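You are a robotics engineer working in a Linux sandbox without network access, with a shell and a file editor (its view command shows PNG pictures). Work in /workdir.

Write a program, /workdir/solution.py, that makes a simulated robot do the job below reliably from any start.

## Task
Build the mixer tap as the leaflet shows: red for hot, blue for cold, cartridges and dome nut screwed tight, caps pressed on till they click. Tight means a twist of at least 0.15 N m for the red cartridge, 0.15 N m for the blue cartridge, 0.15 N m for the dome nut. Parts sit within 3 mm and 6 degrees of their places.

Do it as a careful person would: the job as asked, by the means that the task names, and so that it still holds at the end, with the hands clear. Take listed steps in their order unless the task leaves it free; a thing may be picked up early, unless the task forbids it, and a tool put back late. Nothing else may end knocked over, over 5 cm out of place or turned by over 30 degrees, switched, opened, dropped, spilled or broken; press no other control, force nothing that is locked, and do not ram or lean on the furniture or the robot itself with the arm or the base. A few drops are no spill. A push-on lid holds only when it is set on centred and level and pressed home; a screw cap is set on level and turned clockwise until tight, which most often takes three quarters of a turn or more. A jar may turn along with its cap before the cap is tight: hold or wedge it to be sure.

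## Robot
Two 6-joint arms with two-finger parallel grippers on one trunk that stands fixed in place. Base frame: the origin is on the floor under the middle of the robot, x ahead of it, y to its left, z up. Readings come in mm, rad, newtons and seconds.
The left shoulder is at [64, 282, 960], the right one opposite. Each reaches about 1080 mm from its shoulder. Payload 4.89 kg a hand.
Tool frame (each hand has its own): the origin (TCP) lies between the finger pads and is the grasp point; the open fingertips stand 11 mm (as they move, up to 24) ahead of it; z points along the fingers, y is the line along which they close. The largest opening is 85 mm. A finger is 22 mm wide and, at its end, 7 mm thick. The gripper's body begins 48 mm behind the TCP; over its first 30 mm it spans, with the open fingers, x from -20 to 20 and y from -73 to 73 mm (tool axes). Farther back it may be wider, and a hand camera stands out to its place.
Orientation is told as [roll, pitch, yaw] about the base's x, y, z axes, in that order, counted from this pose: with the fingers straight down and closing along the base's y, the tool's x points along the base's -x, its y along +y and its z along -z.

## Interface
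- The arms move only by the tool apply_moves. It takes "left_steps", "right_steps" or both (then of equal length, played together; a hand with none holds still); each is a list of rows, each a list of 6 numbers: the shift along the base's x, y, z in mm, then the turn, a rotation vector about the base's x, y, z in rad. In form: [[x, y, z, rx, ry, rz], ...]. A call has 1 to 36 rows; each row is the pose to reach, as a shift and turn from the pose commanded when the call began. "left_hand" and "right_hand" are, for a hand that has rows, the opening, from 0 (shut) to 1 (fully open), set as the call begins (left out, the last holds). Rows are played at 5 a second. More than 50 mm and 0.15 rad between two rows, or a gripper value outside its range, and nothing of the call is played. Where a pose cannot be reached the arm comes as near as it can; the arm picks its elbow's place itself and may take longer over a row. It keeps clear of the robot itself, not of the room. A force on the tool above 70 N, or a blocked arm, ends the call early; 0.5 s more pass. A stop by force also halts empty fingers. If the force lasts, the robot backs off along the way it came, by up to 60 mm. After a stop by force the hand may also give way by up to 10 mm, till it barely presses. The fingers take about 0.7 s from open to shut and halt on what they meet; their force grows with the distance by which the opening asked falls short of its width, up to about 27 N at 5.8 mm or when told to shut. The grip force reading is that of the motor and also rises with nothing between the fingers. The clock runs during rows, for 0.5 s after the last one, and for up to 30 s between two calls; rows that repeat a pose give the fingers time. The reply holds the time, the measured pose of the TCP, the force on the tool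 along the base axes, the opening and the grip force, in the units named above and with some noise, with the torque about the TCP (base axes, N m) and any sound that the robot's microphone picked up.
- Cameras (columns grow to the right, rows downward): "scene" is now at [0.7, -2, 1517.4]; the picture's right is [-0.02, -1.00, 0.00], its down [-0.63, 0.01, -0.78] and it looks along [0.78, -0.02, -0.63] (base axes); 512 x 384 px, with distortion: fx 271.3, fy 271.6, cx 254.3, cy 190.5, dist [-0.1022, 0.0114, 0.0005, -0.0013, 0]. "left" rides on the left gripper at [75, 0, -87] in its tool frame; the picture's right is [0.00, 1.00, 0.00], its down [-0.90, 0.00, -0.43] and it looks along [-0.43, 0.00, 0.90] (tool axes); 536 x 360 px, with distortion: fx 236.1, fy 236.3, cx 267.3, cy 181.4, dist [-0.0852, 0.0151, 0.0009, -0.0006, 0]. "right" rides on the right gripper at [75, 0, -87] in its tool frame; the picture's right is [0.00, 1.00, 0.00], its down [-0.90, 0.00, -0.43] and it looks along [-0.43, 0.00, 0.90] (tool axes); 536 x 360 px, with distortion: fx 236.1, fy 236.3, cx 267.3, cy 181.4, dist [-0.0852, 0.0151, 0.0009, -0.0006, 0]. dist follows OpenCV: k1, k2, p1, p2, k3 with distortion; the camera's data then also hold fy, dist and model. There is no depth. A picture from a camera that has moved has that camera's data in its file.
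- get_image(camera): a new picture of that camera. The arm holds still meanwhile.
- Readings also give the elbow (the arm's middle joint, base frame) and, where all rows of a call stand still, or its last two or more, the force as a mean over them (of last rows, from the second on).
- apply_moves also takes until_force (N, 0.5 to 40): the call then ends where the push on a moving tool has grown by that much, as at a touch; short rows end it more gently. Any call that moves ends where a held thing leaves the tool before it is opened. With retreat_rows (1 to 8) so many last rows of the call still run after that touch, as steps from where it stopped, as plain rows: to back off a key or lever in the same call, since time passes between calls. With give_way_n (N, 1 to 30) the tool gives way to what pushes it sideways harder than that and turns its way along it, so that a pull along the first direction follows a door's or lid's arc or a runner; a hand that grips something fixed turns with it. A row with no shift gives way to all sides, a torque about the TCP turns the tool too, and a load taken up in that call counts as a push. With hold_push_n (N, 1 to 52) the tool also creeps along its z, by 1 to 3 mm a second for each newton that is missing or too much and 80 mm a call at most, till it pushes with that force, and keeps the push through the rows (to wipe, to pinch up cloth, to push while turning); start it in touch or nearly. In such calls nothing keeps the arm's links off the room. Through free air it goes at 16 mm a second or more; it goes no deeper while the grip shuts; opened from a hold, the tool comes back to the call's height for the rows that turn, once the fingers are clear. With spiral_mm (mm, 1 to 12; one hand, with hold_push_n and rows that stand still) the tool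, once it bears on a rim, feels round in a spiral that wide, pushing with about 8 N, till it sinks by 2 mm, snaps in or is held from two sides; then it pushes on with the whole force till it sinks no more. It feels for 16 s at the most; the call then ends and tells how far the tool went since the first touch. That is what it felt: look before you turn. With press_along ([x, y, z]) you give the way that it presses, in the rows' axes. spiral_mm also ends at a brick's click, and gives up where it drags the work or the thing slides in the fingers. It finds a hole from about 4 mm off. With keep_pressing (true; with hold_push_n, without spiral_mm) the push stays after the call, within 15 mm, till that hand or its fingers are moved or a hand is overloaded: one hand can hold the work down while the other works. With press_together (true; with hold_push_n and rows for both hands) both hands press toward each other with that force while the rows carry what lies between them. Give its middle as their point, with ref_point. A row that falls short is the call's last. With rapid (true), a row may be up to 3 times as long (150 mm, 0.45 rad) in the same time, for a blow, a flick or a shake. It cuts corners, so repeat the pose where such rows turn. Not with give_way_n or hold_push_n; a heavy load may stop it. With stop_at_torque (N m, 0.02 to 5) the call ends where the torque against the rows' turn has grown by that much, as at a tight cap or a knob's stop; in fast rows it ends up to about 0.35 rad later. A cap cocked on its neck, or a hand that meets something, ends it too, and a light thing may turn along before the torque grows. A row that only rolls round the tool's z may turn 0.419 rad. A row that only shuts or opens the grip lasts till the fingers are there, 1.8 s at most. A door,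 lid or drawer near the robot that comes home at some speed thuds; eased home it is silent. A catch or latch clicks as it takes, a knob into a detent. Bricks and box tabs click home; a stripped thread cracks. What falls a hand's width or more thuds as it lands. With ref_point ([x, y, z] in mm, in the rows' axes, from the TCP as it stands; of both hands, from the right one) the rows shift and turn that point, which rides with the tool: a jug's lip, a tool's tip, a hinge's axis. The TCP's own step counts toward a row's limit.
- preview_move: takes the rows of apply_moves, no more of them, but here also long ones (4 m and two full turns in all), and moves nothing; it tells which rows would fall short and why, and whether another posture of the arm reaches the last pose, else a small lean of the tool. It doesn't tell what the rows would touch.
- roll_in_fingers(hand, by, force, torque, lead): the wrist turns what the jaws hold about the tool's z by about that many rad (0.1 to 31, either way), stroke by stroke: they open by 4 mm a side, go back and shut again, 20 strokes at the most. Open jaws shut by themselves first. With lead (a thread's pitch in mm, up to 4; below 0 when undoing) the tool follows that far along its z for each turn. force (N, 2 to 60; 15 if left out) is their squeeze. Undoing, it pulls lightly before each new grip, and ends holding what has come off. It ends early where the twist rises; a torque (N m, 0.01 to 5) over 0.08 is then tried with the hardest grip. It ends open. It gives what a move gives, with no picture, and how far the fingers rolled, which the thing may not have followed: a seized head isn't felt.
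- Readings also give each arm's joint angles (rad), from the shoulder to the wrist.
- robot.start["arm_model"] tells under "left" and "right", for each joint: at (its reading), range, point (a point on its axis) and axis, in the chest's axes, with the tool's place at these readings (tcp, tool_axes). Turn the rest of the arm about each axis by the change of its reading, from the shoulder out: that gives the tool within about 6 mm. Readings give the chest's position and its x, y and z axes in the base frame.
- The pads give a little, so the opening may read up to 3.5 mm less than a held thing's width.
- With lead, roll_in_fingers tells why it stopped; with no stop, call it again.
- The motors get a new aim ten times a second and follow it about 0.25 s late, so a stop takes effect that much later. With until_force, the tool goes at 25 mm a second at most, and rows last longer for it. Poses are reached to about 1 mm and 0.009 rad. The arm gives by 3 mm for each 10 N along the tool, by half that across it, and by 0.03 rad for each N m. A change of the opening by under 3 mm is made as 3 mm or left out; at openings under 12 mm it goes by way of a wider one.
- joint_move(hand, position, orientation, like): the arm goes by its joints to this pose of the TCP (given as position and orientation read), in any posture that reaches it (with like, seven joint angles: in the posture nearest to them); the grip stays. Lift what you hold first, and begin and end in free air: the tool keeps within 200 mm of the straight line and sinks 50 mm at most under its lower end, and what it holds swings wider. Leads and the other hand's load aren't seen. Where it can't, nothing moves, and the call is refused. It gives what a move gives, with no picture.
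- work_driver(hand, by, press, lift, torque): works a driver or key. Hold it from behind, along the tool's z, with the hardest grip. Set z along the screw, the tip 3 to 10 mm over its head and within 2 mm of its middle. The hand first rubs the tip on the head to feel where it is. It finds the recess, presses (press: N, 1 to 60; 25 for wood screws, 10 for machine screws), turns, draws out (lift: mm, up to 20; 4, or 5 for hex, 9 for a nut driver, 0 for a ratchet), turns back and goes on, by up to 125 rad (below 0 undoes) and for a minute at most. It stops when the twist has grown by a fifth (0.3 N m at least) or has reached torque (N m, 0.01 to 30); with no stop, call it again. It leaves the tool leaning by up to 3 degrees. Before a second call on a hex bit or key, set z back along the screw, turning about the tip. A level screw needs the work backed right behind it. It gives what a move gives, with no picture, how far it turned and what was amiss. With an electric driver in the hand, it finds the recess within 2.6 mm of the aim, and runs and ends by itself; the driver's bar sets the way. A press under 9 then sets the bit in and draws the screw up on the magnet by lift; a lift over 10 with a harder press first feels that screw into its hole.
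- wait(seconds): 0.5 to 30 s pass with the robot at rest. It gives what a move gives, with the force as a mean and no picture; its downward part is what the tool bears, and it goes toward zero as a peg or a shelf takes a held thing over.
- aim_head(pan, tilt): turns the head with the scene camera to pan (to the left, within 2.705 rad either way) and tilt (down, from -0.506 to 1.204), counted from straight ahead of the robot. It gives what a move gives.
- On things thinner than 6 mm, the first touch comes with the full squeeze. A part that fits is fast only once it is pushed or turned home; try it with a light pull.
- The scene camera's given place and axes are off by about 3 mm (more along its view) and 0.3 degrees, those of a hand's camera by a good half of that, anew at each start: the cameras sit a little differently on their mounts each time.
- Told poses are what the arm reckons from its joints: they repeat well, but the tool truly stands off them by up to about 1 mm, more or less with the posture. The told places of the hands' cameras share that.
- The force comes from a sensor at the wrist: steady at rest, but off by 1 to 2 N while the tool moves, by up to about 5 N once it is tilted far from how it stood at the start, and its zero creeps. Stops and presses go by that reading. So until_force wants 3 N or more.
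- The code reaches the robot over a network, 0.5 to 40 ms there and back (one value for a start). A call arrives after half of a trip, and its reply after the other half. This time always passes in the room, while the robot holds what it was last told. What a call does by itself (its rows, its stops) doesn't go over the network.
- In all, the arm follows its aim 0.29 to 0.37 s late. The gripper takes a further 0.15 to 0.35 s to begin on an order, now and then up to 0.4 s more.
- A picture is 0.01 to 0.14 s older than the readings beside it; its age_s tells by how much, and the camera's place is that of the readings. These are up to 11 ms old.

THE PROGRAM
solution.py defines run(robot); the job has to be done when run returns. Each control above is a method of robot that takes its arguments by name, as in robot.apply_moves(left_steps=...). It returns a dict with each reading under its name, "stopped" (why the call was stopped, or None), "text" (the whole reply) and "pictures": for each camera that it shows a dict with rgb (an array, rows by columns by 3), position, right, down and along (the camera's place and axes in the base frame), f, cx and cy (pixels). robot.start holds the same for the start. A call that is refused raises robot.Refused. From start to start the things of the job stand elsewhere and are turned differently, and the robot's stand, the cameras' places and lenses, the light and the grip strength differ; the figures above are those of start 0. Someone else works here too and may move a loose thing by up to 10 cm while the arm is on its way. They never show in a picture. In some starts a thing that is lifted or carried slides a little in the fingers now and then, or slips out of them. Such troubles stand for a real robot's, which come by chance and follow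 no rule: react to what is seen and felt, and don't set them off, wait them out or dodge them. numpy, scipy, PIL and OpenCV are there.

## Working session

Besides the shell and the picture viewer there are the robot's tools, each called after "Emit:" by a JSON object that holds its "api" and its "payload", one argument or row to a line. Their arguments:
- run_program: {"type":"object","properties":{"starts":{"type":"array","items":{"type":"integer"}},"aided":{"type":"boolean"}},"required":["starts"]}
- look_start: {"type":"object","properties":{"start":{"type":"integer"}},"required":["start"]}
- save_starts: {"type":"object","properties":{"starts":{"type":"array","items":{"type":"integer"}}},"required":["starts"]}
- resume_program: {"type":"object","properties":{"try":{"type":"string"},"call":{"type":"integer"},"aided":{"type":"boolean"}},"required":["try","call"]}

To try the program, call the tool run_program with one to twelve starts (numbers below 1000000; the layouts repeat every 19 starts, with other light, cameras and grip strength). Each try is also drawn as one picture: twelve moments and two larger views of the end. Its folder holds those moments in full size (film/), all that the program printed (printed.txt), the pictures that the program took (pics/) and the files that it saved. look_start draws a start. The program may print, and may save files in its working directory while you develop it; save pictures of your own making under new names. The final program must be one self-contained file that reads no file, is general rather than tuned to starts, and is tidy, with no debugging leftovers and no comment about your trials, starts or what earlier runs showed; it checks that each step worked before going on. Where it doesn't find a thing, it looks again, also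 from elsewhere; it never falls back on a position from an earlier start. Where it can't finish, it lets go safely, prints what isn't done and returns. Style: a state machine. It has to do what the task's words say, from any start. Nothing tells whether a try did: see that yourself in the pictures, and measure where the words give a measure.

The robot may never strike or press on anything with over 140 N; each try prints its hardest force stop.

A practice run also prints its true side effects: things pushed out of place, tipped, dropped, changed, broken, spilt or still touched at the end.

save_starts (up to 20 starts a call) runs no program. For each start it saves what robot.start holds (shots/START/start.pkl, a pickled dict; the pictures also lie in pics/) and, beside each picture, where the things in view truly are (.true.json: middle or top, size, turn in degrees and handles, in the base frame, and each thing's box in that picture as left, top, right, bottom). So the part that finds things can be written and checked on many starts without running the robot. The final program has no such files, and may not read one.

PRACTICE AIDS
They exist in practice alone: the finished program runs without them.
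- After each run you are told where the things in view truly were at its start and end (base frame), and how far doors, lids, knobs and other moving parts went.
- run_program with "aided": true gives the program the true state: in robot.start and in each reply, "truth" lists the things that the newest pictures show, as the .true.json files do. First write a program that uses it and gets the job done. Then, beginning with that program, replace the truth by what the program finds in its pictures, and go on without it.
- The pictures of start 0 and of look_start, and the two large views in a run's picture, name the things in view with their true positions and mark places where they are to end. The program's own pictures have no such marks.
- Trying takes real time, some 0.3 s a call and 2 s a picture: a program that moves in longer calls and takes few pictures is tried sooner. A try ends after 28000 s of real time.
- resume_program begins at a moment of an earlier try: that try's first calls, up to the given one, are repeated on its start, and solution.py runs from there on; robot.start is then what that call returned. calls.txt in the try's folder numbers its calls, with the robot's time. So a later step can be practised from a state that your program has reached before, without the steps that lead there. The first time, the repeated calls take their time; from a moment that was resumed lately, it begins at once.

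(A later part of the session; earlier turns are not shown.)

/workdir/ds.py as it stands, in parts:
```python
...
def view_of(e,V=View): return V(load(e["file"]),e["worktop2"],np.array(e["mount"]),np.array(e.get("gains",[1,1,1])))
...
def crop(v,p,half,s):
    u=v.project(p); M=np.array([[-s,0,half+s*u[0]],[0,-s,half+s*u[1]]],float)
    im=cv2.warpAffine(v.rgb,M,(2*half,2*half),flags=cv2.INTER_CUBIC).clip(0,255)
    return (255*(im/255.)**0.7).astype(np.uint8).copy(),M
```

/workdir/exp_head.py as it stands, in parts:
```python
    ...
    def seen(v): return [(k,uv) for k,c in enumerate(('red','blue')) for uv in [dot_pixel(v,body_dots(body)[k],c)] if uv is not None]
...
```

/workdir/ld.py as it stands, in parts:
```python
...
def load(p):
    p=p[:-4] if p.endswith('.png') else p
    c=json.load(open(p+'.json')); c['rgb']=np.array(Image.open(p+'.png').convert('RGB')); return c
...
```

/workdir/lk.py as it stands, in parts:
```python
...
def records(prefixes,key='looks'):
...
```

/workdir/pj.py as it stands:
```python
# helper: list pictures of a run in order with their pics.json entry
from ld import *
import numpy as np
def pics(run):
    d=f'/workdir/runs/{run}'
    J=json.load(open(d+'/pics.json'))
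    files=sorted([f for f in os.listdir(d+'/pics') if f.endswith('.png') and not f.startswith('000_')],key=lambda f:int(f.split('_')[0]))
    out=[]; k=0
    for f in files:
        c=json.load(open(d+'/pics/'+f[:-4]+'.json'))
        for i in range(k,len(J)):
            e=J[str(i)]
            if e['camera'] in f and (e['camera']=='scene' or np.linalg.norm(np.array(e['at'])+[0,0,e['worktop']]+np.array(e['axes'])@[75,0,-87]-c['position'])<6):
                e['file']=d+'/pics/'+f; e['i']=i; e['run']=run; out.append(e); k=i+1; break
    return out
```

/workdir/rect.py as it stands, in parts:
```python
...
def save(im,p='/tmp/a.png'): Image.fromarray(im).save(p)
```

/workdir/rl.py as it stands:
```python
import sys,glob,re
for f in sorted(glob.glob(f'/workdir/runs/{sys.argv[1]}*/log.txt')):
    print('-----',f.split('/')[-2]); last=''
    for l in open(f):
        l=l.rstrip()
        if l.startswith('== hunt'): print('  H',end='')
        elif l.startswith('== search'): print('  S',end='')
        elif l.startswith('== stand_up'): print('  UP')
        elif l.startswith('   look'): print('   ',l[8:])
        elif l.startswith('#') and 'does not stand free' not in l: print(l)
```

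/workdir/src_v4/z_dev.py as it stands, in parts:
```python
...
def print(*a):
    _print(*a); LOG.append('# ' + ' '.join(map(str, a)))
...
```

```bash
cd /workdir && ls runs | tail -12; python rl.py 024 | cut -c1-170 | head -330
```

```text
023_start34
023_start35
023_start36
023_start37
024_start31
024_start33
024_start38
024_start39
024_start40
024_start41
024_start42
024_start43
----- 024_start31
# Step 2, rubber seal: it is not there on a closer look
  S#    DROP rubber seal in carry at [ -65. -104.   65.] z113
# Step 2, rubber seal: it was let slip
  H    rubber seal [ 686. -246.    9.] s0.59 lean 179 n6 | err 1.2 tilt 0
#    DONE rubber seal 2 ([-1.0, -0.0, 0.0], 0)
#    DROP red cartridge in carry at [ 26. 183.  66.] z114
# Step 3, red cartridge: it was let slip
  S#    DONE red cartridge 1 ([1.0, 0.0, 0.0], 0)
#    DROP chrome cover in carry at [-20. 146.  77.] z127
# Step 6, chrome cover: it was let slip
  H    chrome cover [624. -25.  15.] s0.11 lean 29 n6 | err 146.5 tilt 0
    chrome cover [618. -92.  15.] s0.13 lean 32 n6 | err 177.4 tilt 0
    chrome cover [ 695. -182.   18.] s0.12 lean 45 n6 | err 203.4 tilt 0
    chrome cover [761. -46.  33.] s0.19 lean 84 n6 | err 61.0 tilt 0
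    chrome cover [762. -46.  37.] s0.20 lean 75 n6 | err 58.8 tilt 0
  H    chrome cover [ 630. -264.   22.] s0.14 lean 60 n6 | err 301.3 tilt 0
    chrome cover [ 853. -241.   40.] s0.14 lean 59 n6 | err 265.4 tilt 0
    chrome cover [ 853. -227.   40.] s0.15 lean 58 n6 | err 252.6 tilt 0
  H    chrome cover [620. 141.  17.] s0.11 lean 31 n6 | err 198.5 tilt 0
    chrome cover [619. 204.  16.] s0.12 lean 40 n6 | err 246.6 tilt 0
    chrome cover [682.  24.  36.] s0.12 lean 132 n6 | err 83.1 tilt 0
    chrome cover [784. 106.  38.] s0.13 lean 3 n6 | err 106.7 tilt 0
  H  S# Step 6, chrome cover: it can't be found
#    FAILED chrome cover
# Step 7, tap handle: the body's dots can't be seen
# Step 7, tap handle: the body's dots can't be seen
# Step 7, tap handle: the body's dots can't be seen
# Step 7, tap handle: the body's dots can't be seen
# Step 7, tap handle: the body's dots can't be seen
# Step 7, tap handle: the body's dots can't be seen
# Step 7, tap handle: the body's dots can't be seen
# Step 7, tap handle: the body's dots can't be seen
# Step 7, tap handle: the body's dots can't be seen
# Step 7, tap handle: the body's dots can't be seen
# Step 7, tap handle: the body's dots can't be seen
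# Step 7, tap handle: the body's dots can't be seen
# Step 7, tap handle: the body's dots can't be seen
#    FAILED tap handle
# Step 8, tap handle: the body's dots can't be seen
# Step 8, tap handle: the body's dots can't be seen
# Step 8, tap handle: the body's dots can't be seen
# Step 8, tap handle: the body's dots can't be seen
# Step 8, tap handle: the body's dots can't be seen
# Step 8, tap handle: the body's dots can't be seen
# Step 8, tap handle: the body's dots can't be seen
# Step 8, tap handle: the body's dots can't be seen
# Step 8, tap handle: the body's dots can't be seen
# Step 8, tap handle: the body's dots can't be seen
# Step 8, tap handle: the body's dots can't be seen
# Step 8, tap handle: the body's dots can't be seen
# Step 8, tap handle: the body's dots can't be seen
#    FAILED tap handle
# Step 9, red handle cap: the body's dots can't be seen
# Step 9, red handle cap: the body's dots can't be seen
# Step 9, red handle cap: the body's dots can't be seen
# Step 9, red handle cap: the body's dots can't be seen
# Step 9, red handle cap: the body's dots can't be seen
# Step 9, red handle cap: the body's dots can't be seen
# Step 9, red handle cap: the body's dots can't be seen
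# Step 9, red handle cap: the body's dots can't be seen
# Step 9, red handle cap: the body's dots can't be seen
# Step 9, red handle cap: the body's dots can't be seen
# Step 9, red handle cap: the body's dots can't be seen
# Step 9, red handle cap: the body's dots can't be seen
# Step 9, red handle cap: the body's dots can't be seen
#    FAILED red handle cap
# Step 10, blue handle cap: the body's dots can't be seen
# Step 10, blue handle cap: the body's dots can't be seen
# Step 10, blue handle cap: the body's dots can't be seen
# Step 10, blue handle cap: the body's dots can't be seen
#    DROP blue handle cap in carry at [ -60. -176.   32.] z134
# Step 10, blue handle cap: it was let slip
  H    blue handle cap [ 703. -292.   11.] s0.53 lean 1 n6 | err 1.6 tilt 0
# Step 10, blue handle cap: the body's dots can't be seen
# Step 10, blue handle cap: the body's dots can't be seen
# Step 10, blue handle cap: the body's dots can't be seen
# Step 10, blue handle cap: the body's dots can't be seen
# Step 10, blue handle cap: the body's dots can't be seen
# Step 10, blue handle cap: the body's dots can't be seen
# Step 10, blue handle cap: the body's dots can't be seen
# Step 10, blue handle cap: the body's dots can't be seen
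#    FAILED blue handle cap
# Step 11, glide ring: the body's dots can't be seen
# Step 11, glide ring: the body's dots can't be seen
# Step 11, glide ring: the body's dots can't be seen
#    DROP glide ring in carry at [ -7. -91.  94.] z141
# Step 11, glide ring: it was let slip
  H    glide ring [ 735. -250.   17.] s0.47 lean 174 n6 | err 3.5 tilt 0
# Step 11, glide ring: no hand can take it as it lies
  H    glide ring [ 735. -250.   16.] s0.60 lean 180 n6 | err 1.6 tilt 0
  UP
    glide ring [705.  99.   6.] s0.70 lean 0 n6 | err 1.5 tilt 0
#    DONE glide ring 7 ([-0.0, -1.0, -0.0], 0)
  S  H    glide ring [ 855. -244.   15.] s0.22 lean 58 n6 | err 153.4 tilt 0
    glide ring [ 855. -254.   15.] s0.22 lean 122 n6 | err 160.1 tilt 0
  H    glide ring [690. 186.  11.] s0.28 lean 168 n6 | err 266.2 tilt 1
    glide ring [781. 186.  11.] s0.27 lean 15 n6 | err 259.6 tilt 1
  H  H  S# Step 13, glide ring: it can't be found
#    FAILED glide ring
# Step 14, dome nut: the body's dots can't be seen
#    DROP dome nut in carry at [  -7. -108.   39.] z141
# Step 14, dome nut: it was let slip
  H    dome nut [ 622. -102.   12.] s0.13 lean 16 n6 | err 162.8 tilt 27
    dome nut [ 622. -102.   12.] s0.14 lean 14 n6 | err 163.1 tilt 27
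    dome nut [ 760. -191.   19.] s0.32 lean 17 n6 | err 2.9 tilt 27
  UP
    dome nut [ 739. -388.   16.] s0.31 lean 7 n6 | err 1.8 tilt 0
# Step 14, dome nut: the body's dots can't be seen
# Step 14, dome nut: the body's dots can't be seen
# Step 14, dome nut: the body's dots can't be seen
# Step 14, dome nut: the body's dots can't be seen
# Step 14, dome nut: the body's dots can't be seen
#    DROP dome nut in carry at [ -17. -319.  -48.] z54
# Step 14, dome nut: it was let slip
  H    dome nut [ 739. -386.   15.] s0.30 lean 15 n6 | err 1.4 tilt 0
# Step 14, dome nut: the body's dots can't be seen
# Step 14, dome nut: the body's dots can't be seen
# Step 14, dome nut: the body's dots can't be seen
# Step 14, dome nut: the body's dots can't be seen
#    FAILED dome nut
# The tap is built.
----- 024_start33
#    DROP rubber seal in carry at [-112. -247.  -32.] z16
# Step 1, rubber seal: it was let slip
  H    rubber seal [ 724. -139.    8.] s0.60 lean 180 n6 | err 1.5 tilt 0
#    DONE rubber seal 1 ([1.0, -0.0, 0.0], 0)
#    DROP red cartridge in grip at [ -2. 182. -37.] z11
# Step 3, red cartridge: it was let slip
  S#    DONE red cartridge 1 ([0.0, -2.0, 0.0], 0)
#    DROP chrome cover in carry at [-48. 121.  76.] z126
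# Step 6, chrome cover: it was let slip
  H    chrome cover [751.  45.  26.] s0.39 lean 179 n6 | err 0.7 tilt 180
  UP
    chrome cover [763. 208.  24.] s0.32 lean 94 n6 | err 1.7 tilt 92
  UP
    chrome cover [755. 216.  17.] s0.40 lean 2 n6 | err 1.1 tilt 0
# Step 6, chrome cover: it is not there on a closer look
  S  H    chrome cover [780. 232.  18.] s0.39 lean 1 n6 | err 1.1 tilt 0
#    DONE chrome cover 4 ([-0.0, 0.0, 0.0], 0)
#    DROP tap handle in carry at [ -1. 101. -62.] z16
# Step 7, tap handle: it was let slip
  H    tap handle [835. 211.  14.] s0.47 lean 6 n6 | err 1.2 tilt 0
#    DONE tap handle 1 ([-0.0, -1.0, 0.0], 0)
#    DROP red handle cap in lower at [-0.  0. -1.] z101
# Step 9, red handle cap: it was let slip
#    DONE red handle cap 1 ([1.0, 1.0, -0.0], 0)
#    DROP glide ring in lower at [ 0.  0. 73.] z120
# Step 11, glide ring: it was let slip
#    DONE glide ring 1 ([1.0, 1.0, -0.0], 0)
#    DROP dome nut in carry at [ -50. -316.   15.] z117
# Step 14, dome nut: it was let slip
  H    dome nut [ 783. -284.   15.] s0.29 lean 9 n6 | err 1.4 tilt 0
#    DROP dome nut in lower at [-0. -0. 16.] z118
# Step 14, dome nut: it was let slip
# Step 14, dome nut: it stands 10 mm too high
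#    DONE dome nut 3 ([-0.0, -2.0, 1.0], 0)
# The tap is built.
----- 024_start38
#    DROP rubber seal in lower at [ 0.  0. 78.] z126
# Step 1, rubber seal: it was let slip
#    DONE rubber seal 1 ([2.0, -1.0, 4.0], 33)
#    DROP red cartridge in lower at [ 0. -0. 66.] z114
# Step 3, red cartridge: it was let slip
# Step 3, red cartridge: it stands 4 mm too high
#    DONE red cartridge 2 ([-1.0, 1.0, 0.0], 0)
#    DROP chrome cover in grip at [-118.  320.  -35.] z15
# Step 6, chrome cover: it was let slip
  H    chrome cover [746. 269.  18.] s0.38 lean 1 n6 | err 1.0 tilt 0
#    DONE chrome cover 1 ([-0.0, 0.0, 0.0], 0)
#    DROP tap handle in carry at [-30. 161.  16.] z94
# Step 8, tap handle: it was let slip
  H    tap handle [834. 108.  15.] s0.47 lean 5 n6 | err 0.9 tilt 0
#    DONE tap handle 1 ([1.0, -1.0, 0.0], 0)
#    DROP red handle cap in carry at [   8. -363.   26.] z128
# Step 9, red handle cap: it was let slip
  H    red handle cap [ 723. -391.   10.] s0.54 lean 2 n6 | err 1.4 tilt 0
#    DONE red handle cap 1 ([1.0, -0.0, -0.0], 0)
#    DROP glide ring in lower at [ 0.  0. 74.] z121
# Step 11, glide ring: it was let slip
#    DONE glide ring 1 ([-0.0, -1.0, -0.0], 0)
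#    DROP dome nut in lower at [ 0.  1. 39.] z141
# Step 14, dome nut: it was let slip
# Step 14, dome nut: it stands 10 mm too high
#    DONE dome nut 2 ([1.0, -1.0, 1.0], 0)
# The tap is built.
----- 024_start39
#    DROP rubber seal in carry at [-60. -84.  78.] z126
# Step 2, rubber seal: it was let slip
  H    rubber seal [ 734. -176.   13.] s0.50 lean 124 n6 | err 2.1 tilt 121
  UP
    rubber seal [ 690. -232.    7.] s0.65 lean 177 n6 | err 1.7 tilt 180
#    DONE rubber seal 2 ([1.0, -0.0, 0.0], 180)
#    DROP blue cartridge in carry at [-44. 164.  74.] z123
# Step 4, blue cartridge: it was let slip
  H    blue cartridge [748.  38.  44.] s0.42 lean 1 n6 | err 1.5 tilt 0
  UP
    blue cartridge [739. 209.  36.] s0.42 lean 1 n6 | err 1.4 tilt 0
#    DONE blue cartridge 2 ([-0.0, -1.0, 0.0], 0)
#    DROP chrome cover in lower at [ 1.  0. 52.] z102
# Step 5, chrome cover: it was let slip
#    DONE chrome cover 1 ([1.0, 1.0, 0.0], 0)
#    DROP tap handle in carry at [ 0.  9. 53.] z131
# Step 7, tap handle: it was let slip
# Step 7, tap handle: it is not on the tap
  H    tap handle [816. 126.  21.] s0.49 lean 160 n6 | err 2.0 tilt 162
  UP
    tap handle [709. 149.  27.] s0.41 lean 89 n6 | err 1.4 tilt 90
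  UP
    tap handle [708. 164.  15.] s0.46 lean 1 n6 | err 1.4 tilt 0
#    DONE tap handle 4 ([-1.0, 1.0, 0.0], 0)
#    DROP red handle cap in carry at [ -86. -291.   26.] z128
# Step 9, red handle cap: it was let slip
  H    red handle cap [ 689. -206.   10.] s0.65 lean 180 n6 | err 1.3 tilt 180
# Step 9, red handle cap: the fingers did not get it as it lies
  H    red handle cap [ 693. -266.   10.] s0.65 lean 180 n6 | err 1.4 tilt 180
  UP
    red handle cap [ 689. -231.   13.] s0.51 lean 89 n6 | err 2.0 tilt 90
  UP
    red handle cap [ 688. -232.   10.] s0.59 lean 2 n6 | err 1.2 tilt 0
#    DONE red handle cap 5 ([-0.0, -1.0, -0.0], 0)
#    DROP glide ring in lower at [ 0. -0. 40.] z128
# Step 13, glide ring: it was let slip
#    DONE glide ring 1 ([0.0, -2.0, 0.0], 2)
#    DROP dome nut in carry at [ -32. -184.   40.] z142
# Step 14, dome nut: it was let slip
  H    dome nut [ 856. -183.   18.] s0.17 lean 99 n6 | err 50.2 tilt 180
    dome nut [ 617. -176.   15.] s0.12 lean 97 n6 | err 191.0 tilt 180
    dome nut [ 732. -198.   25.] s0.13 lean 23 n6 | err 75.7 tilt 180
  H    dome nut [ 807. -194.   14.] s0.34 lean 179 n6 | err 1.6 tilt 180
  UP
    dome nut [ 731. -326.   24.] s0.21 lean 42 n6 | err 6.7 tilt 90
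  H    dome nut [ 621. -290.    9.] s0.14 lean 175 n6 | err 122.3 tilt 90
    dome nut [ 731. -326.   22.] s0.21 lean 71 n6 | err 6.3 tilt 90
    dome nut [ 619. -301.   16.] s0.14 lean 127 n6 | err 120.2 tilt 90
    dome nut [ 733. -199.   25.] s0.14 lean 21 n6 | err 131.4 tilt 90
    dome nut [ 732. -269.   25.] s0.13 lean 22 n6 | err 61.4 tilt 90
  H    dome nut [ 616. -225.   10.] s0.16 lean 24 n6 | err 159.5 tilt 90
    dome nut [ 616. -339.   10.] s0.15 lean 19 n6 | err 120.7 tilt 90
  H    dome nut [615. 179.  14.] s0.13 lean 23 n6 | err 523.1 tilt 90
    dome nut [624. 200.  11.] s0.12 lean 167 n6 | err 541.5 tilt 90
    dome nut [628. 264.  15.] s0.12 lean 109 n6 | err 604.2 tilt 90
    dome nut [693. 236.  19.] s0.17 lean 16 n6 | err 567.9 tilt 90
    dome nut [784. 236.  20.] s0.17 lean 14 n6 | err 568.2 tilt 90
  H  S#    DROP dome nut in grip at [ -51. -312.  -91.] z11
# Step 14, dome nut: it was let slip
  H    dome nut [ 732. -334.   25.] s0.22 lean 43 n6 | err 5.3 tilt 90
    dome nut [ 616. -257.   10.] s0.14 lean 26 n6 | err 140.7 tilt 90
    dome nut [ 619. -346.   12.] s0.15 lean 37 n6 | err 117.5 tilt 90
    dome nut [ 733. -268.   25.] s0.14 lean 22 n6 | err 63.7 tilt 90
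    dome nut [ 732. -201.   25.] s0.14 lean 23 n6 | err 131.5 tilt 90
  H    dome nut [ 617. -231.   11.] s0.15 lean 22 n6 | err 155.3 tilt 90
  H    dome nut [624. 184.   9.] s0.12 lean 4 n6 | err 527.7 tilt 90
    dome nut [625. 200.  15.] s0.11 lean 90 n6 | err 543.4 tilt 90
    dome nut [628. 256.  10.] s0.12 lean 17 n6 | err 597.4 tilt 90
    dome nut [694. 236.  20.] s0.17 lean 14 n6 | err 569.6 tilt 90
    dome nut [783. 236.  20.] s0.16 lean 16 n6 | err 570.3 tilt 90
  H  S# Step 14, dome nut: it slipped out of the fingers
# Step 14, dome nut: it is not on the tap
  H    dome nut [854.  38.  13.] s0.26 lean 172 n6 | err 7.4 tilt 63
# Step 14, dome nut: the fingers did not get it as it lies
  H    dome nut [855.  39.  13.] s0.26 lean 169 n6 | err 8.3 tilt 64
# Step 14, dome nut: the fingers did not get it as it lies
  H    dome nut [854.  44.  23.] s0.25 lean 2 n6 | err 6.0 tilt 71
# Step 14, dome nut: no hand can take it as it lies
    dome nut [860. -70.  17.] s0.16 lean 82 n6 | err 117.3 tilt 71
    dome nut [859. -82.  18.] s0.17 lean 96 n6 | err 129.0 tilt 71
    dome nut [794.  -0.  25.] s0.24 lean 145 n4 | err 73.9 tilt 71
# Step 14, dome nut: no hand can take it as it lies
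#    FAILED dome nut
# The tap is built.
----- 024_start40
#    DROP rubber seal in lower at [-0.  0. 35.] z82
# Step 1, rubber seal: it was let slip
#    DONE rubber seal 1 ([2.0, 1.0, 0.0], 0)
#    DROP blue cartridge in carry at [ 33. 314.  45.] z94
# Step 4, blue cartridge: it was let slip
  S#    DONE blue cartridge 1 ([-1.0, 1.0, 0.0], 0)
#    DROP chrome cover in carry at [-16.  31.  77.] z127
# Step 5, chrome cover: it was let slip
# Step 5, chrome cover: it is not on the tap
  H    chrome cover [ 649. -173.   18.] s0.14 lean 135 n6 | err 244.6 tilt 152
    chrome cover [ 793. -173.   22.] s0.13 lean 94 n6 | err 247.1 tilt 152
    chrome cover [ 657. -116.   36.] s0.21 lean 63 n6 | err 188.6 tilt 152
  H    chrome cover [ 571. -254.   23.] s0.14 lean 59 n6 | err 348.6 tilt 152
    chrome cover [ 690. -189.   21.] s0.13 lean 72 n6 | err 252.4 tilt 152
    chrome cover [ 675. -245.   30.] s0.15 lean 25 n6 | err 309.7 tilt 152
  H    chrome cover [561. 164.  12.] s0.12 lean 9 n6 | err 138.7 tilt 0
    chrome cover [560. 202.  18.] s0.11 lean 44 n6 | err 109.6 tilt 0
    chrome cover [633.  50.  22.] s0.15 lean 127 n6 | err 85.4 tilt 152
    chrome cover [723. 280.  38.] s0.13 lean 2 n6 | err 87.9 tilt 0
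  H  S#    DONE chrome cover 2 ([2.0, 0.0, 0.0], 0)
  S  H    chrome cover [ 570. -269.   22.] s0.15 lean 61 n6 | err 251.8 tilt 0
    chrome cover [ 792. -355.   26.] s0.07 lean 68 n6 | err 257.2 tilt 0
    chrome cover [ 570. -267.   22.] s0.16 lean 61 n6 | err 250.2 tilt 0
    chrome cover [ 675. -242.   31.] s0.15 lean 26 n6 | err 163.5 tilt 0
  H    chrome cover [557. 164.  15.] s0.12 lean 2 n6 | err 189.8 tilt 152
    chrome cover [633.  50.  22.] s0.13 lean 52 n6 | err 85.3 tilt 152
    chrome cover [572. 204.  25.] s0.13 lean 62 n6 | err 203.2 tilt 152
    chrome cover [724. 120.  39.] s0.11 lean 12 n6 | err 61.7 tilt 152
    chrome cover [722. 279.  38.] s0.13 lean 2 n6 | err 217.7 tilt 152
  H    chrome cover [716.  62.  20.] s0.42 lean 153 n6 | err 1.4 tilt 152
  UP
    chrome cover [680. 148.  25.] s0.19 lean 129 n6 | err 6.9 tilt 180
  H    chrome cover [679. 148.  18.] s0.38 lean 179 n6 | err 0.9 tilt 180
  UP
    chrome cover [659. 111.  25.] s0.33 lean 93 n6 | err 1.2 tilt 92
  UP
    chrome cover [646. 126.  18.] s0.39 lean 2 n6 | err 1.1 tilt 0
#    DONE chrome cover 3 ([0.0, 0.0, 0.0], 0)
#    DROP tap handle in carry at [-27. 384.  37.] z115
# Step 7, tap handle: it was let slip
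  H    tap handle [726. 281.  14.] s0.45 lean 0 n6 | err 1.2 tilt 0
# Step 7, tap handle: it slipped out of the fingers
  H    tap handle [733. 116.  14.] s0.46 lean 0 n6 | err 1.7 tilt 0
#    DONE tap handle 2 ([0.0, 1.0, 0.0], 0)
#    DROP red handle cap in lower at [ 0. -0. 18.] z120
# Step 9, red handle cap: it was let slip
#    DONE red handle cap 1 ([-1.0, 1.0, -0.0], 0)
#    DROP glide ring in carry at [ -3. -90.  93.] z140
# Step 11, glide ring: it was let slip
# Step 11, glide ring: it is not on the tap
  H    glide ring [ 679. -170.    2.] s0.62 lean 0 n6 | err 0.7 tilt 0
  UP
    glide ring [680. 112.   6.] s0.71 lean 0 n6 | err 1.4 tilt 0
#    DONE glide ring 3 ([-1.0, 1.0, -0.0], 0)
#    DROP dome nut in carry at [  -6. -273.  -87.] z15
# Step 14, dome nut: it was let slip
  H    dome nut [ 673. -382.   15.] s0.28 lean 9 n6 | err 1.2 tilt 0
#    DROP dome nut in carry at [  -4. -140.   40.] z142
```

```bash
cd /workdir && python rl.py 024 | cut -c1-150 | tail -n +331 | grep -v "s0.1[0-9] " | head -190
```

```text
# Step 14, dome nut: it was let slip
  H    dome nut [ 686. -212.   17.] s0.28 lean 145 n6 | err 1.7 tilt 146
# Step 14, dome nut: the fingers did not get it as it lies
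  H    dome nut [ 686. -212.   17.] s0.28 lean 145 n6 | err 1.9 tilt 146
  UP
  H  S# Step 14, dome nut: it slipped out of the fingers
# Step 14, dome nut: it is not on the tap
  H  S# Step 14, dome nut: no hand can take it
  H  S# Step 14, dome nut: no hand can take it
  H  S# Step 14, dome nut: no hand can take it
  H  S# Step 14, dome nut: no hand can take it
  H  S# Step 14, dome nut: no hand can take it
  H  S# Step 14, dome nut: no hand can take it
#    FAILED dome nut
# The tap is built.
----- 024_start41
#    DROP rubber seal in carry at [-115. -251.   78.] z126
# Step 1, rubber seal: it was let slip
  H    rubber seal [689. -60.  16.] s0.48 lean 176 n6 | err 1.3 tilt 0
  UP
    rubber seal [688. -94.   8.] s0.59 lean 179 n6 | err 0.9 tilt 0
#    DONE rubber seal 2 ([-1.0, 1.0, 0.0], 0)
#    DROP red cartridge in carry at [ -9. 181.   6.] z55
# Step 3, red cartridge: it was let slip
  S#    DONE red cartridge 1 ([-1.0, -1.0, 0.0], 0)
#    DROP chrome cover in lower at [-0. -0. 45.] z95
# Step 6, chrome cover: it was let slip
#    DONE chrome cover 1 ([-1.0, -0.0, 0.0], 0)
#    DROP tap handle in carry at [-12. 259.  17.] z95
# Step 7, tap handle: it was let slip
  H    tap handle [779. 414.  14.] s0.45 lean 1 n6 | err 1.3 tilt 0
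#    DONE tap handle 1 ([-1.0, 0.0, 0.0], 0)
#    DROP blue handle cap in carry at [-125. -217.  -86.] z16
# Step 10, blue handle cap: it was let slip
  H    blue handle cap [ 669. -211.   10.] s0.55 lean 1 n6 | err 0.9 tilt 0
#    DONE blue handle cap 1 ([-1.0, -1.0, -0.0], 0)
#    DROP glide ring in grip at [ -62. -255.  -68.] z20
# Step 13, glide ring: it was let slip
  S#    DONE glide ring 1 ([-1.0, 0.0, 0.0], 2)
#    DROP dome nut in carry at [ -65. -324.  -10.] z92
# Step 14, dome nut: it was let slip
  H    dome nut [ 726. -244.   15.] s0.28 lean 7 n6 | err 1.5 tilt 0
#    DROP dome nut in carry at [ -65. -324.   39.] z141
# Step 14, dome nut: it was let slip
  H    dome nut [ 733. -212.   15.] s0.29 lean 5 n6 | err 1.2 tilt 0
#    DONE dome nut 2 ([-1.0, -1.0, 1.0], 0)
# The tap is built.
----- 024_start42
# Step 1, rubber seal: it is not there on a closer look
  S#    DROP rubber seal in carry at [-15. -38.  79.] z127
# Step 1, rubber seal: it was let slip
# Step 1, rubber seal: it is not on the tap
  H    rubber seal [809. -86.  23.] s0.29 lean 80 n5 | err 54.0 tilt 0
    rubber seal [851.  47.   8.] s0.27 lean 52 n6 | err 126.7 tilt 0
    rubber seal [851.  63.   9.] s0.26 lean 124 n6 | err 139.0 tilt 0
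    rubber seal [783. -50.  53.] s0.34 lean 175 n6 | err 0.6 tilt 0
  UP
    rubber seal [740. 110.   8.] s0.52 lean 178 n6 | err 1.1 tilt 0
#    DONE rubber seal 4 ([-1.0, 1.0, 0.0], 0)
#    DROP red cartridge in lower at [-0. -0. 66.] z115
# Step 3, red cartridge: it was let slip
# Step 3, red cartridge: it stands 4 mm too high
#    DONE red cartridge 2 ([-1.0, 0.0, 0.0], 0)
#    DROP chrome cover in carry at [-93. 100.  63.] z113
# Step 5, chrome cover: it was let slip
  H    chrome cover [695.  58.  18.] s0.36 lean 3 n6 | err 1.1 tilt 0
#    DONE chrome cover 1 ([-1.0, -0.0, 0.0], 0)
#    DROP tap handle in carry at [  1. 410.  36.] z114
# Step 8, tap handle: it was let slip
  H    tap handle [785. 219.  15.] s0.46 lean 3 n6 | err 1.3 tilt 0
#    DONE tap handle 1 ([-0.0, 0.0, 0.0], 0)
#    DROP blue handle cap in lower at [ 0.  1. 23.] z125
# Step 10, blue handle cap: it was let slip
#    DONE blue handle cap 1 ([0.0, -1.0, -0.0], 0)
#    DROP glide ring in carry at [ -57. -200.   55.] z143
# Step 13, glide ring: it was let slip
  S#    DONE glide ring 1 ([0.0, -0.0, 0.0], 2)
#    DROP dome nut in carry at [ -60. -339.   40.] z142
# Step 14, dome nut: it was let slip
  H    dome nut [ 732. -422.   15.] s0.28 lean 7 n6 | err 1.3 tilt 0
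#    DROP dome nut in carry at [ -6. -36.  40.] z142
# Step 14, dome nut: it was let slip
# Step 14, dome nut: it is not on the tap
  H    dome nut [ 789. -137.   25.] s0.25 lean 137 n4 | err 109.5 tilt 90
# Step 14, dome nut: no hand can take it as it lies
  H  S# Step 14, dome nut: the fingers did not get it
# Step 14, dome nut: the fingers met something on the way down
# Step 14, dome nut: it slipped out of the fingers
# Step 14, dome nut: it is not on the tap
  H    dome nut [846. -37.   9.] s0.28 lean 171 n6 | err 2.7 tilt 180
  UP
# Step 14, dome nut: it slipped out of the fingers
    dome nut [788. -93.  23.] s0.20 lean 148 n3 | err 83.3 tilt 180
    dome nut [787. -93.  22.] s0.20 lean 155 n4 | err 83.6 tilt 180
  H  S# Step 14, dome nut: no hand can take it
  H  S# Step 14, dome nut: no hand can take it
#    FAILED dome nut
# The tap is built.
----- 024_start43
#    DROP rubber seal in lower at [ 0. -0. 54.] z102
# Step 1, rubber seal: it was let slip
#    DONE rubber seal 1 ([2.0, 0.0, 3.0], 21)
#    DROP blue cartridge in lower at [-0.  0. 39.] z87
# Step 4, blue cartridge: it was let slip
# Step 4, blue cartridge: it stands 4 mm too high
#    DONE blue cartridge 2 ([1.0, 0.0, 0.0], 0)
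#    DROP chrome cover in carry at [-67. 410.  66.] z116
# Step 6, chrome cover: it was let slip
  H    chrome cover [697. 270.  18.] s0.39 lean 1 n6 | err 1.2 tilt 0
#    DONE chrome cover 1 ([-1.0, 0.0, 0.0], 0)
#    DROP tap handle in carry at [ 16. 247.  51.] z129
# Step 8, tap handle: it was let slip
  H    tap handle [774.  81.  19.] s0.47 lean 10 n6 | err 1.3 tilt 17
  UP
    tap handle [757. 100.  15.] s0.48 lean 3 n6 | err 1.4 tilt 0
#    DONE tap handle 2 ([1.0, 1.0, 0.0], 0)
#    DROP blue handle cap in carry at [ -92. -232.   12.] z114
# Step 10, blue handle cap: it was let slip
  H    blue handle cap [ 667. -374.   10.] s0.56 lean 2 n6 | err 1.4 tilt 0
#    DONE blue handle cap 1 ([1.0, 0.0, -0.0], 0)
#    DROP glide ring in grip at [ -30. -266.  -65.] z23
# Step 13, glide ring: it was let slip
  S#    DONE glide ring 1 ([2.0, -0.0, 0.0], 2)
#    DROP dome nut in lower at [-0.  0. 40.] z142
# Step 14, dome nut: it was let slip
# Step 14, dome nut: it stands 10 mm too high
#    DONE dome nut 2 ([1.0, 0.0, 1.0], 0)
# The tap is built.
```

```bash
cd /workdir && cat lk.py t_look.py; cat lg.py
```

```text
from ds import *
import sys,time,pickle
from multiprocessing import Pool
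from PIL import Image
exec(src('e'))
def records(prefixes,key='looks'):
    out=[]
    for r in RUNS:
        if r[:3] not in prefixes: continue
        S=json.load(open(f'/workdir/runs/{r}/sum.json')); P=pics(r)
        for L in S.get(key,[]):
            E=P[L['pics'][0]:L['pics'][1]]
            if not E: continue
            for e in E: e['worktop2']=e['worktop']
            e=E[0]; L['E']=E; L['run']=r; L['kind']=KINDS[L['name']]
            L['room']=Room([tuple(c) for c in L['cols']],Body(*e['body']).plate,[Slab(np.array(t[:3]),t[3],TRAY_LENGTH,TRAY_DEPTH) for t in e['trays']],np.mean([t[0] for t in e['trays']])+LEAFLET_FOOT)
            known=[np.array(f) for n,f,y,s in e['loose'] if n==L['name']]
            T={tuple(t['centre']):t for x in E for t in x['truth'] or [] if t['name']==L['name']}
            L['T']=[dict(t,c=np.array(t['centre'])-860*UP) for t in T.values() if all(apart(t['centre'],k)>4 or t['tilt']>3 for k in known)]
            out.append(L)
    return out
def draw(H,f,v,c,s,half=75):
    im,M=crop(v,c,half,s); mid=f.middle
    sight=unit(v.eye-mid); side=unit(np.cross(f.axis,sight)); fr=np.array([np.cross(side,f.axis),side,f.axis])
    px=v.project(mid+H.dashes[int(round(math.acos(sight@f.axis)/SLANTS[1]))].mean(1)@fr)
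    for p in px@M[:,:2].T+M[:,2]: cv2.circle(im,(int(p[0]+.5),int(p[1]+.5)),1,(255,0,255),-1)
    return im
from lk import *
R=[L for L in records(sys.argv[1].split(',')) if any(a in L['name'] for a in sys.argv[2].split(','))]
if len(sys.argv)>3: exec(sys.argv[3])
def one(i):
    L=R[i]; k=L['kind']; V=[view_of(e) for e in L['E']]; H=Hunter(k,V,L['room']); f=H.fit(np.array(L['lead']))
    c=f.middle+f.axis*(k.height/2-H.shape.middle); t=min(L['T'],key=lambda t:math.dist(t['c'],c),default=None)
    tilt=math.degrees(math.acos(f.axis[2])); err=math.dist(t['c'],c) if t else 999; tt=t['tilt'] if t else 0
    if k in(SEAL,RING): tilt,tt=min(tilt,180-tilt),min(tt,180-tt)
    ims=[draw(H,f,v,c,2.0) for v in V[:5:2]]; im=np.hstack(ims+[ims[0]*0]*(3-len(ims))); cv2.putText(im,f"{L['run'][1:3]}/{L['run'][-2:]} {k.name[:8]} s{f.score:.2f} t{tt}>{tilt:.0f} e{err:.0f}",(2,12),0,.45,(255,255,0),1)
    return k.name,f.score,err,tilt,tt,len(V),L['run'],c,im
with Pool(2) as P: O=P.map(one,range(len(R)))
show=[]
for n in sorted({o[0] for o in O}):
    A=[o for o in O if o[0]==n]; true=sorted([o for o in A if o[2]<10],key=lambda o:o[1]); false=sorted([o for o in A if o[2]>=10],key=lambda o:-o[1])
    print(n,'least',SHAPES[KINDS[n]].least,'\n  true',len(true),' '.join(f"{o[1]:.2f}(t{o[4]}"+(f">{o[3]:.0f}" if abs(o[3]-o[4])>8 else '')+(f" e{o[2]:.0f}" if o[2]>3.5 else '')+')' for j,o in enumerate(true) if j<8 or abs(o[3]-o[4])>12 or o[2]>3.5),'\n  false',len(false),' '.join(f"{o[1]:.2f}(n{o[5]} z{o[7][2]:.0f})" for o in false[:8]))
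    show+=[o[-1] for o in false[:3] if o[1]>0.8*SHAPES[KINDS[n]].least]+[o[-1] for o in true if abs(o[3]-o[4])>15 or o[2]>4 or o[1]<SHAPES[KINDS[n]].least]
show=show[:24]
while len(show)%3 or not show: show.append(O[0][-1]*0)
Image.fromarray(np.vstack([np.hstack(show[i:i+3]) for i in range(0,len(show),3)])).save('pics/t.png')
import sys,re
# lg.py run pattern before after [nth]
run,pat,b,a=sys.argv[1],sys.argv[2],int(sys.argv[3]),int(sys.argv[4]); nth=int(sys.argv[5]) if sys.argv[5:] else 0
L=open(f'/workdir/runs/{run}/log.txt').read().split('\n')
i=[k for k,l in enumerate(L) if re.search(pat,l)][nth]
for l in L[max(0,i-b):i+a+1]:
    l=re.sub(r'-?0\.0(?=[,\]])','0',l); l=re.sub(r' T\[.*?\]','',l); l=l.replace("'",'').replace('the force on the tool changed by as much as was as','FORCE').replace(', ',',')
    l=re.sub(r'stopped in row (\d+) \(\w+ hand\):',r'STOP\1',l); l=re.sub(r'; the commanded.*?(?=\[|$)','',l)
    print(l[:190])
```

```bash
cd /workdir && cat ds.py; python lg.py 024_start31 "Step 7, tap handle: the body" 22 6
```

```text
# data set of pictures with truth
from pj import *
exec(src('abcd'))
KINDS = {k.name: k for k in (SEAL, RED_CARTRIDGE, BLUE_CARTRIDGE, COVER, HANDLE, RED_CAP, BLUE_CAP, RING, SPOUT, NUT)}
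def truth_parts(truth,KINDS=KINDS):
    out = []
    for t in truth or []:
        if t['name'] in KINDS:
            k = KINDS[t['name']]; y = math.radians(t.get('yaw', 0)); p = at_height(t['centre'], t['foot_top_z'][0] - 860)
            if k.name=='swivel spout': y -= math.pi / 2; p -= 66 * heading(y); p[2] += 1
            if abs(p[2] - k.rest) < 2: p[2] = k.rest
            q=Part(k, p, y); q.tilt=t.get('tilt',0); out.append(q)
    return out
def entries(runs):
    out=[]
    for r in runs:
        P=[e for e in pics(r) if e['camera']!='scene']
        cal={}
        for e in P:
            if e['state']!='survey' or any(e['mount']): cal[e['camera']]=(e['mount'],e['worktop'])
        for e in P:
            if e['camera'] in cal: e['mount'],e['worktop2']=cal[e['camera']]; out.append(e)
    return out
def view_of(e,V=View): return V(load(e["file"]),e["worktop2"],np.array(e["mount"]),np.array(e.get("gains",[1,1,1])))
RUNS=sorted(r for r in os.listdir('/workdir/runs') if r[:3]>='013' and os.path.exists(f'/workdir/runs/{r}/pics.json'))
def crop(v,p,half,s):
    u=v.project(p); M=np.array([[-s,0,half+s*u[0]],[0,-s,half+s*u[1]]],float)
    im=cv2.warpAffine(v.rgb,M,(2*half,2*half),flags=cv2.INTER_CUBIC).clip(0,255)
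    return (255*(im/255.)**0.7).astype(np.uint8).copy(),M
686 t1460.2 r 12r [268.6,353.0,-59.9,0,0,-1.0] {right_hand: 0.0} > [718.7,-67.1,1059.2] [0.002,0.002,-1.03] F[-0.4,1.0,-1.9] w0.0  
687 pic #170 chrome cover [758.0,6.0,924.0] yaw -180.0 tilt 0 rel [ 42.2  71.1 135.4]
688 t1465.9 r 12r [-268.7,-352.9,60.1,0,0,1.0]  > [449.9,-419.9,1119.8] [-0.002,-0.002,-0.002] F[0.2,0.6,-1.6] w0.0  
689 t1469.6 l 15r [268.7,-337.0,-60,0,0,-2.0] {left_hand: 0.0} > [718.8,82.9,1059.2] [-0.002,-0.005,-1.951] F[0,0.1,0.6] w0.0  
690 pic #171 chrome cover [758.0,6.0,924.0] yaw -180.0 tilt 0 rel [-56.2  65.2 135.4]
691 t1473.8 l 5r [0,150,0,0,0,0.2] {left_hand: 0.0} > [718.8,233.0,1059.5] [0,-0.003,-1.74] F[0,-1.1,0.8] w0.0  
692 pic #172 chrome cover [758.0,6.0,924.0] yaw -180.0 tilt 0 rel [-216.7   76.9  136.2]
693 t1478.2 l 5r [0,150,-0.1,0,0,0.2] {left_hand: 0.0} > [718.7,383.3,1059.1] [0.002,0.002,-1.517] F[0.6,-0.4,0.7] w0.0  
694 pic #173 chrome cover [758.0,6.0,924.0] yaw -180.0 tilt 0 rel [-379.1   18.7  134.4]
695 t1483.7 l 12r [-268.7,37.0,60,0,0,1.5]  > [450.1,419.9,1119.3] [-0.003,0,0.005] F[1.5,-0.8,1.3] w0.0  
696 t1486.6 r 11r [268.7,202.9,-60,0,0,-1.2] {right_hand: 0.0} > [718.9,-216.9,1059.7] [-0.002,-0.003,-1.239] F[-0.6,0.8,-1.6] w0.0  
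697 pic #174 chrome cover [758.0,6.0,924.0] yaw -180.0 tilt 0 rel [198.4 109.8 134.9]
698 t1490.8 r 5r [-0.1,-150,0,0,0,-0.2] {right_hand: 0.0} > [718.8,-367.3,1059.8] [0,0.003,-1.465] F[0.2,1.2,-1.1] w0.0  
699 pic #175 chrome cover [758.0,6.0,924.0] yaw -180.0 tilt 0 rel [366.7  78.4 136.9]
700 t1495.5 r 5r [0,-150,0,0,0,-0.2] {right_hand: 0.0} > [718.0,-517.1,1060] [0.002,-0.002,-1.69] F[-0.2,0.9,-1.7] w0.0  
701 pic #176 chrome cover [758.0,6.0,924.0] yaw -180.0 tilt 0 rel [524.4 -22.8 134.9]
# Step 6,chrome cover: it cant be found
   [(red hand,[674.0,-415.0,4.0],0.45),(glide ri,[735.0,-250,12.0],0.62),(glide ri,[735.0,-320,12.0],0.7),(swivel s,[795.0,-415.0,4.0],0.45),(blue han,[676.0,-360,4.0],0.39),(dome nut,[736.0
#    FAILED chrome cover
== choose 6 tap handle
702 t1501.7 r 14r [-268.5,97.1,59.9,0,0,1.7]  > [450.2,-419.5,1119.6] [-0.004,0,0.003] F[0,0.2,-1.5] w0.0  
== sight 6 tap handle
# Step 7,tap handle: the bodys dots cant be seen
== recover 6 tap handle
== locate 6 tap handle
703 t1503.1 r 1r [] {pan: 0,tilt: 0.7} > [450.2,-419.5,1119.7] [-0.004,0.002,0.003] F[0.1,0.2,-1.3] w0.0  
704 pic #177 tap handle [785.0,270,875.0] yaw 180.0 tilt 0 rel [-334.1 -150.8  244.8]
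== calibrate 6 tap handle
== survey 6 tap handle
```

```bash
cd /workdir && python - <<'E'
import json,numpy as np
P=json.load(open('runs/024_start31/pics.json'))
for i in ('110','120','150','165','170','176','179','200'):
    e=P[i]; print(i,e['state'],e['done'],np.round(e['body'],2),[(n[:8],np.round(f).tolist(),round(s,2)) for n,f,y,s in e['loose']])
E
```

```text
110 inspect 5 [753.08 -69.05  -1.63] [('tap hand', [783.0, 269.0, 4.0], 0.51), ('tap hand', [784.0, 109.0, 4.0], 0.45), ('glide ri', [735.0, -250.0, 12.0], 0.64), ('glide ri', [736.0, -320.0, 12.0], 0.51), ('red hand', [677.0, -415.0, 4.0], 0.5), ('blue han', [676.0, -360.0, 4.0], 0.55), ('dome nut', [737.0, -389.0, 4.0], 0.37), ('swivel s', [796.0, -415.0, 4.0], 0.3), ('dome nut', [818.0, -432.0, 4.0], 0.24), ('dome nut', [908.0, -375.0, 0.0], 0.27)]
120 hunt 5 [753.08 -69.05  -1.63] [('tap hand', [783.0, 269.0, 4.0], 0.51), ('tap hand', [784.0, 109.0, 4.0], 0.45), ('glide ri', [735.0, -250.0, 12.0], 0.64), ('glide ri', [736.0, -320.0, 12.0], 0.51), ('red hand', [677.0, -415.0, 4.0], 0.5), ('blue han', [676.0, -360.0, 4.0], 0.55), ('dome nut', [737.0, -389.0, 4.0], 0.37), ('swivel s', [796.0, -415.0, 4.0], 0.3), ('dome nut', [818.0, -432.0, 4.0], 0.24), ('dome nut', [908.0, -375.0, 0.0], 0.27)]
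150 search 5 [753.08 -69.05  -1.63] [('tap hand', [784.0, 269.0, 4.0], 0.66), ('tap hand', [784.0, 109.0, 4.0], 0.63), ('glide ri', [735.0, -320.0, 12.0], 0.68), ('glide ri', [735.0, -250.0, 12.0], 0.65), ('swivel s', [796.0, -415.0, 4.0], 0.4), ('red hand', [676.0, -415.0, 4.0], 0.49), ('blue han', [675.0, -361.0, 4.0], 0.44), ('dome nut', [736.0, -389.0, 4.0], 0.41), ('dome nut', [908.0, -375.0, 0.0], 0.27)]
165 search 5 [753.08 -69.05  -1.63] [('glide ri', [735.0, -320.0, 12.0], 0.71), ('glide ri', [735.0, -250.0, 12.0], 0.68), ('blue han', [676.0, -360.0, 4.0], 0.34), ('tap hand', [784.0, 269.0, 4.0], 0.54), ('tap hand', [784.0, 109.0, 4.0], 0.64), ('dome nut', [634.0, -59.0, 0.0], 0.27), ('swivel s', [796.0, -415.0, 4.0], 0.39), ('red hand', [676.0, -415.0, 4.0], 0.49), ('dome nut', [735.0, -388.0, 4.0], 0.35), ('dome nut', [908.0, -375.0, 0.0], 0.27)]
170 search 5 [753.08 -69.05  -1.63] [('tap hand', [784.0, 269.0, 4.0], 0.63), ('tap hand', [784.0, 109.0, 4.0], 0.6), ('dome nut', [625.0, 222.0, 4.0], 0.26), ('glide ri', [735.0, -250.0, 12.0], 0.7), ('glide ri', [735.0, -320.0, 12.0], 0.68), ('swivel s', [795.0, -414.0, 4.0], 0.34), ('red cart', [679.0, -418.0, 4.0], 0.24), ('blue han', [676.0, -360.0, 4.0], 0.45), ('dome nut', [737.0, -388.0, 4.0], 0.34), ('dome nut', [903.0, -323.0, 0.0], 0.25), ('dome nut', [634.0, -59.0, 0.0], 0.27), ('dome nut', [908.0, -375.0, 0.0], 0.27)]
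176 search 5 [753.08 -69.05  -1.63] [('glide ri', [735.0, -250.0, 12.0], 0.62), ('glide ri', [735.0, -320.0, 12.0], 0.7), ('swivel s', [795.0, -415.0, 4.0], 0.45), ('red hand', [676.0, -415.0, 4.0], 0.52), ('blue han', [676.0, -360.0, 4.0], 0.39), ('dome nut', [736.0, -389.0, 4.0], 0.4), ('dome nut', [676.0, -153.0, 12.0], 0.27), ('tap hand', [784.0, 269.0, 4.0], 0.64), ('tap hand', [784.0, 110.0, 4.0], 0.49), ('dome nut', [903.0, -323.0, 0.0], 0.25), ('dome nut', [908.0, -375.0, 0.0], 0.27)]
179 survey 6 [760.93 -65.23  -1.65] [('tap hand', [784.0, 269.0, 4.0], 0.66), ('tap hand', [784.0, 109.0, 4.0], 0.64), ('red hand', [674.0, -415.0, 4.0], 0.45), ('glide ri', [735.0, -250.0, 12.0], 0.62), ('glide ri', [735.0, -320.0, 12.0], 0.7), ('swivel s', [795.0, -415.0, 4.0], 0.45), ('blue han', [676.0, -360.0, 4.0], 0.39), ('dome nut', [736.0, -389.0, 4.0], 0.4), ('dome nut', [676.0, -153.0, 12.0], 0.27), ('dome nut', [903.0, -323.0, 0.0], 0.25), ('dome nut', [908.0, -375.0, 0.0], 0.27)]
200 approach 6 [753.8  -69.25  -1.63] [('tap hand', [784.0, 269.0, 4.0], 0.66), ('tap hand', [784.0, 109.0, 4.0], 0.51), ('glide ri', [735.0, -321.0, 12.0], 0.67), ('glide ri', [735.0, -250.0, 12.0], 0.63), ('swivel s', [796.0, -415.0, 4.0], 0.37), ('red hand', [676.0, -416.0, 4.0], 0.5), ('blue han', [675.0, -361.0, 4.0], 0.46), ('dome nut', [735.0, -390.0, 4.0], 0.41), ('dome nut', [796.0, 327.0, 4.0], 0.24), ('dome nut', [676.0, -153.0, 12.0], 0.27), ('dome nut', [903.0, -323.0, 0.0], 0.25), ('dome nut', [908.0, -375.0, 0.0], 0.27)]
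```

```bash
cd /workdir && export OMP_NUM_THREADS=1 OPENBLAS_NUM_THREADS=1 && cat > t_nutview.py <<'E'
from lk import *
R=[L for L in records(['023','024']) if 'nut' in L['name']]
rows=[]; seen=set()
for L in R:
    t=min(L['T'],key=lambda t:math.dist(t['c'],L['lead']),default=None)
    if t is None or math.dist(t['c'],L['lead'])>15: continue
    key=(L['run'],tuple(t['centre']))
    if key in seen: continue
    seen.add(key)
    V=[view_of(e) for e in L['E']]
    ims=[crop(v,t['c'],60,2.6)[0] for v in V]; ims+=[ims[0]*0]*(6-len(ims))
    im=np.hstack(ims); cv2.putText(im,f"{L['run']} t{t['tilt']} {t['c'].round()}",(2,12),0,.42,(255,255,0),1)
    rows.append((t['tilt'],im))
rows.sort(key=lambda r:r[0]); print([r[0] for r in rows])
rows=[r[1] for r in rows]; rows=rows[:4]+rows[-14:] if len(rows)>18 else rows
if len(rows)%2: rows.append(rows[0]*0)
h=len(rows)//2
Image.fromarray(np.hstack([np.vstack(rows[:h]),np.vstack(rows[h:])])).save('pics/t.png')
E
python t_nutview.py
```

```text
[0, 0, 0, 0, 0, 0, 0, 0, 0, 0, 17, 27, 63, 64, 71, 90, 90, 90, 146, 180, 180]
```

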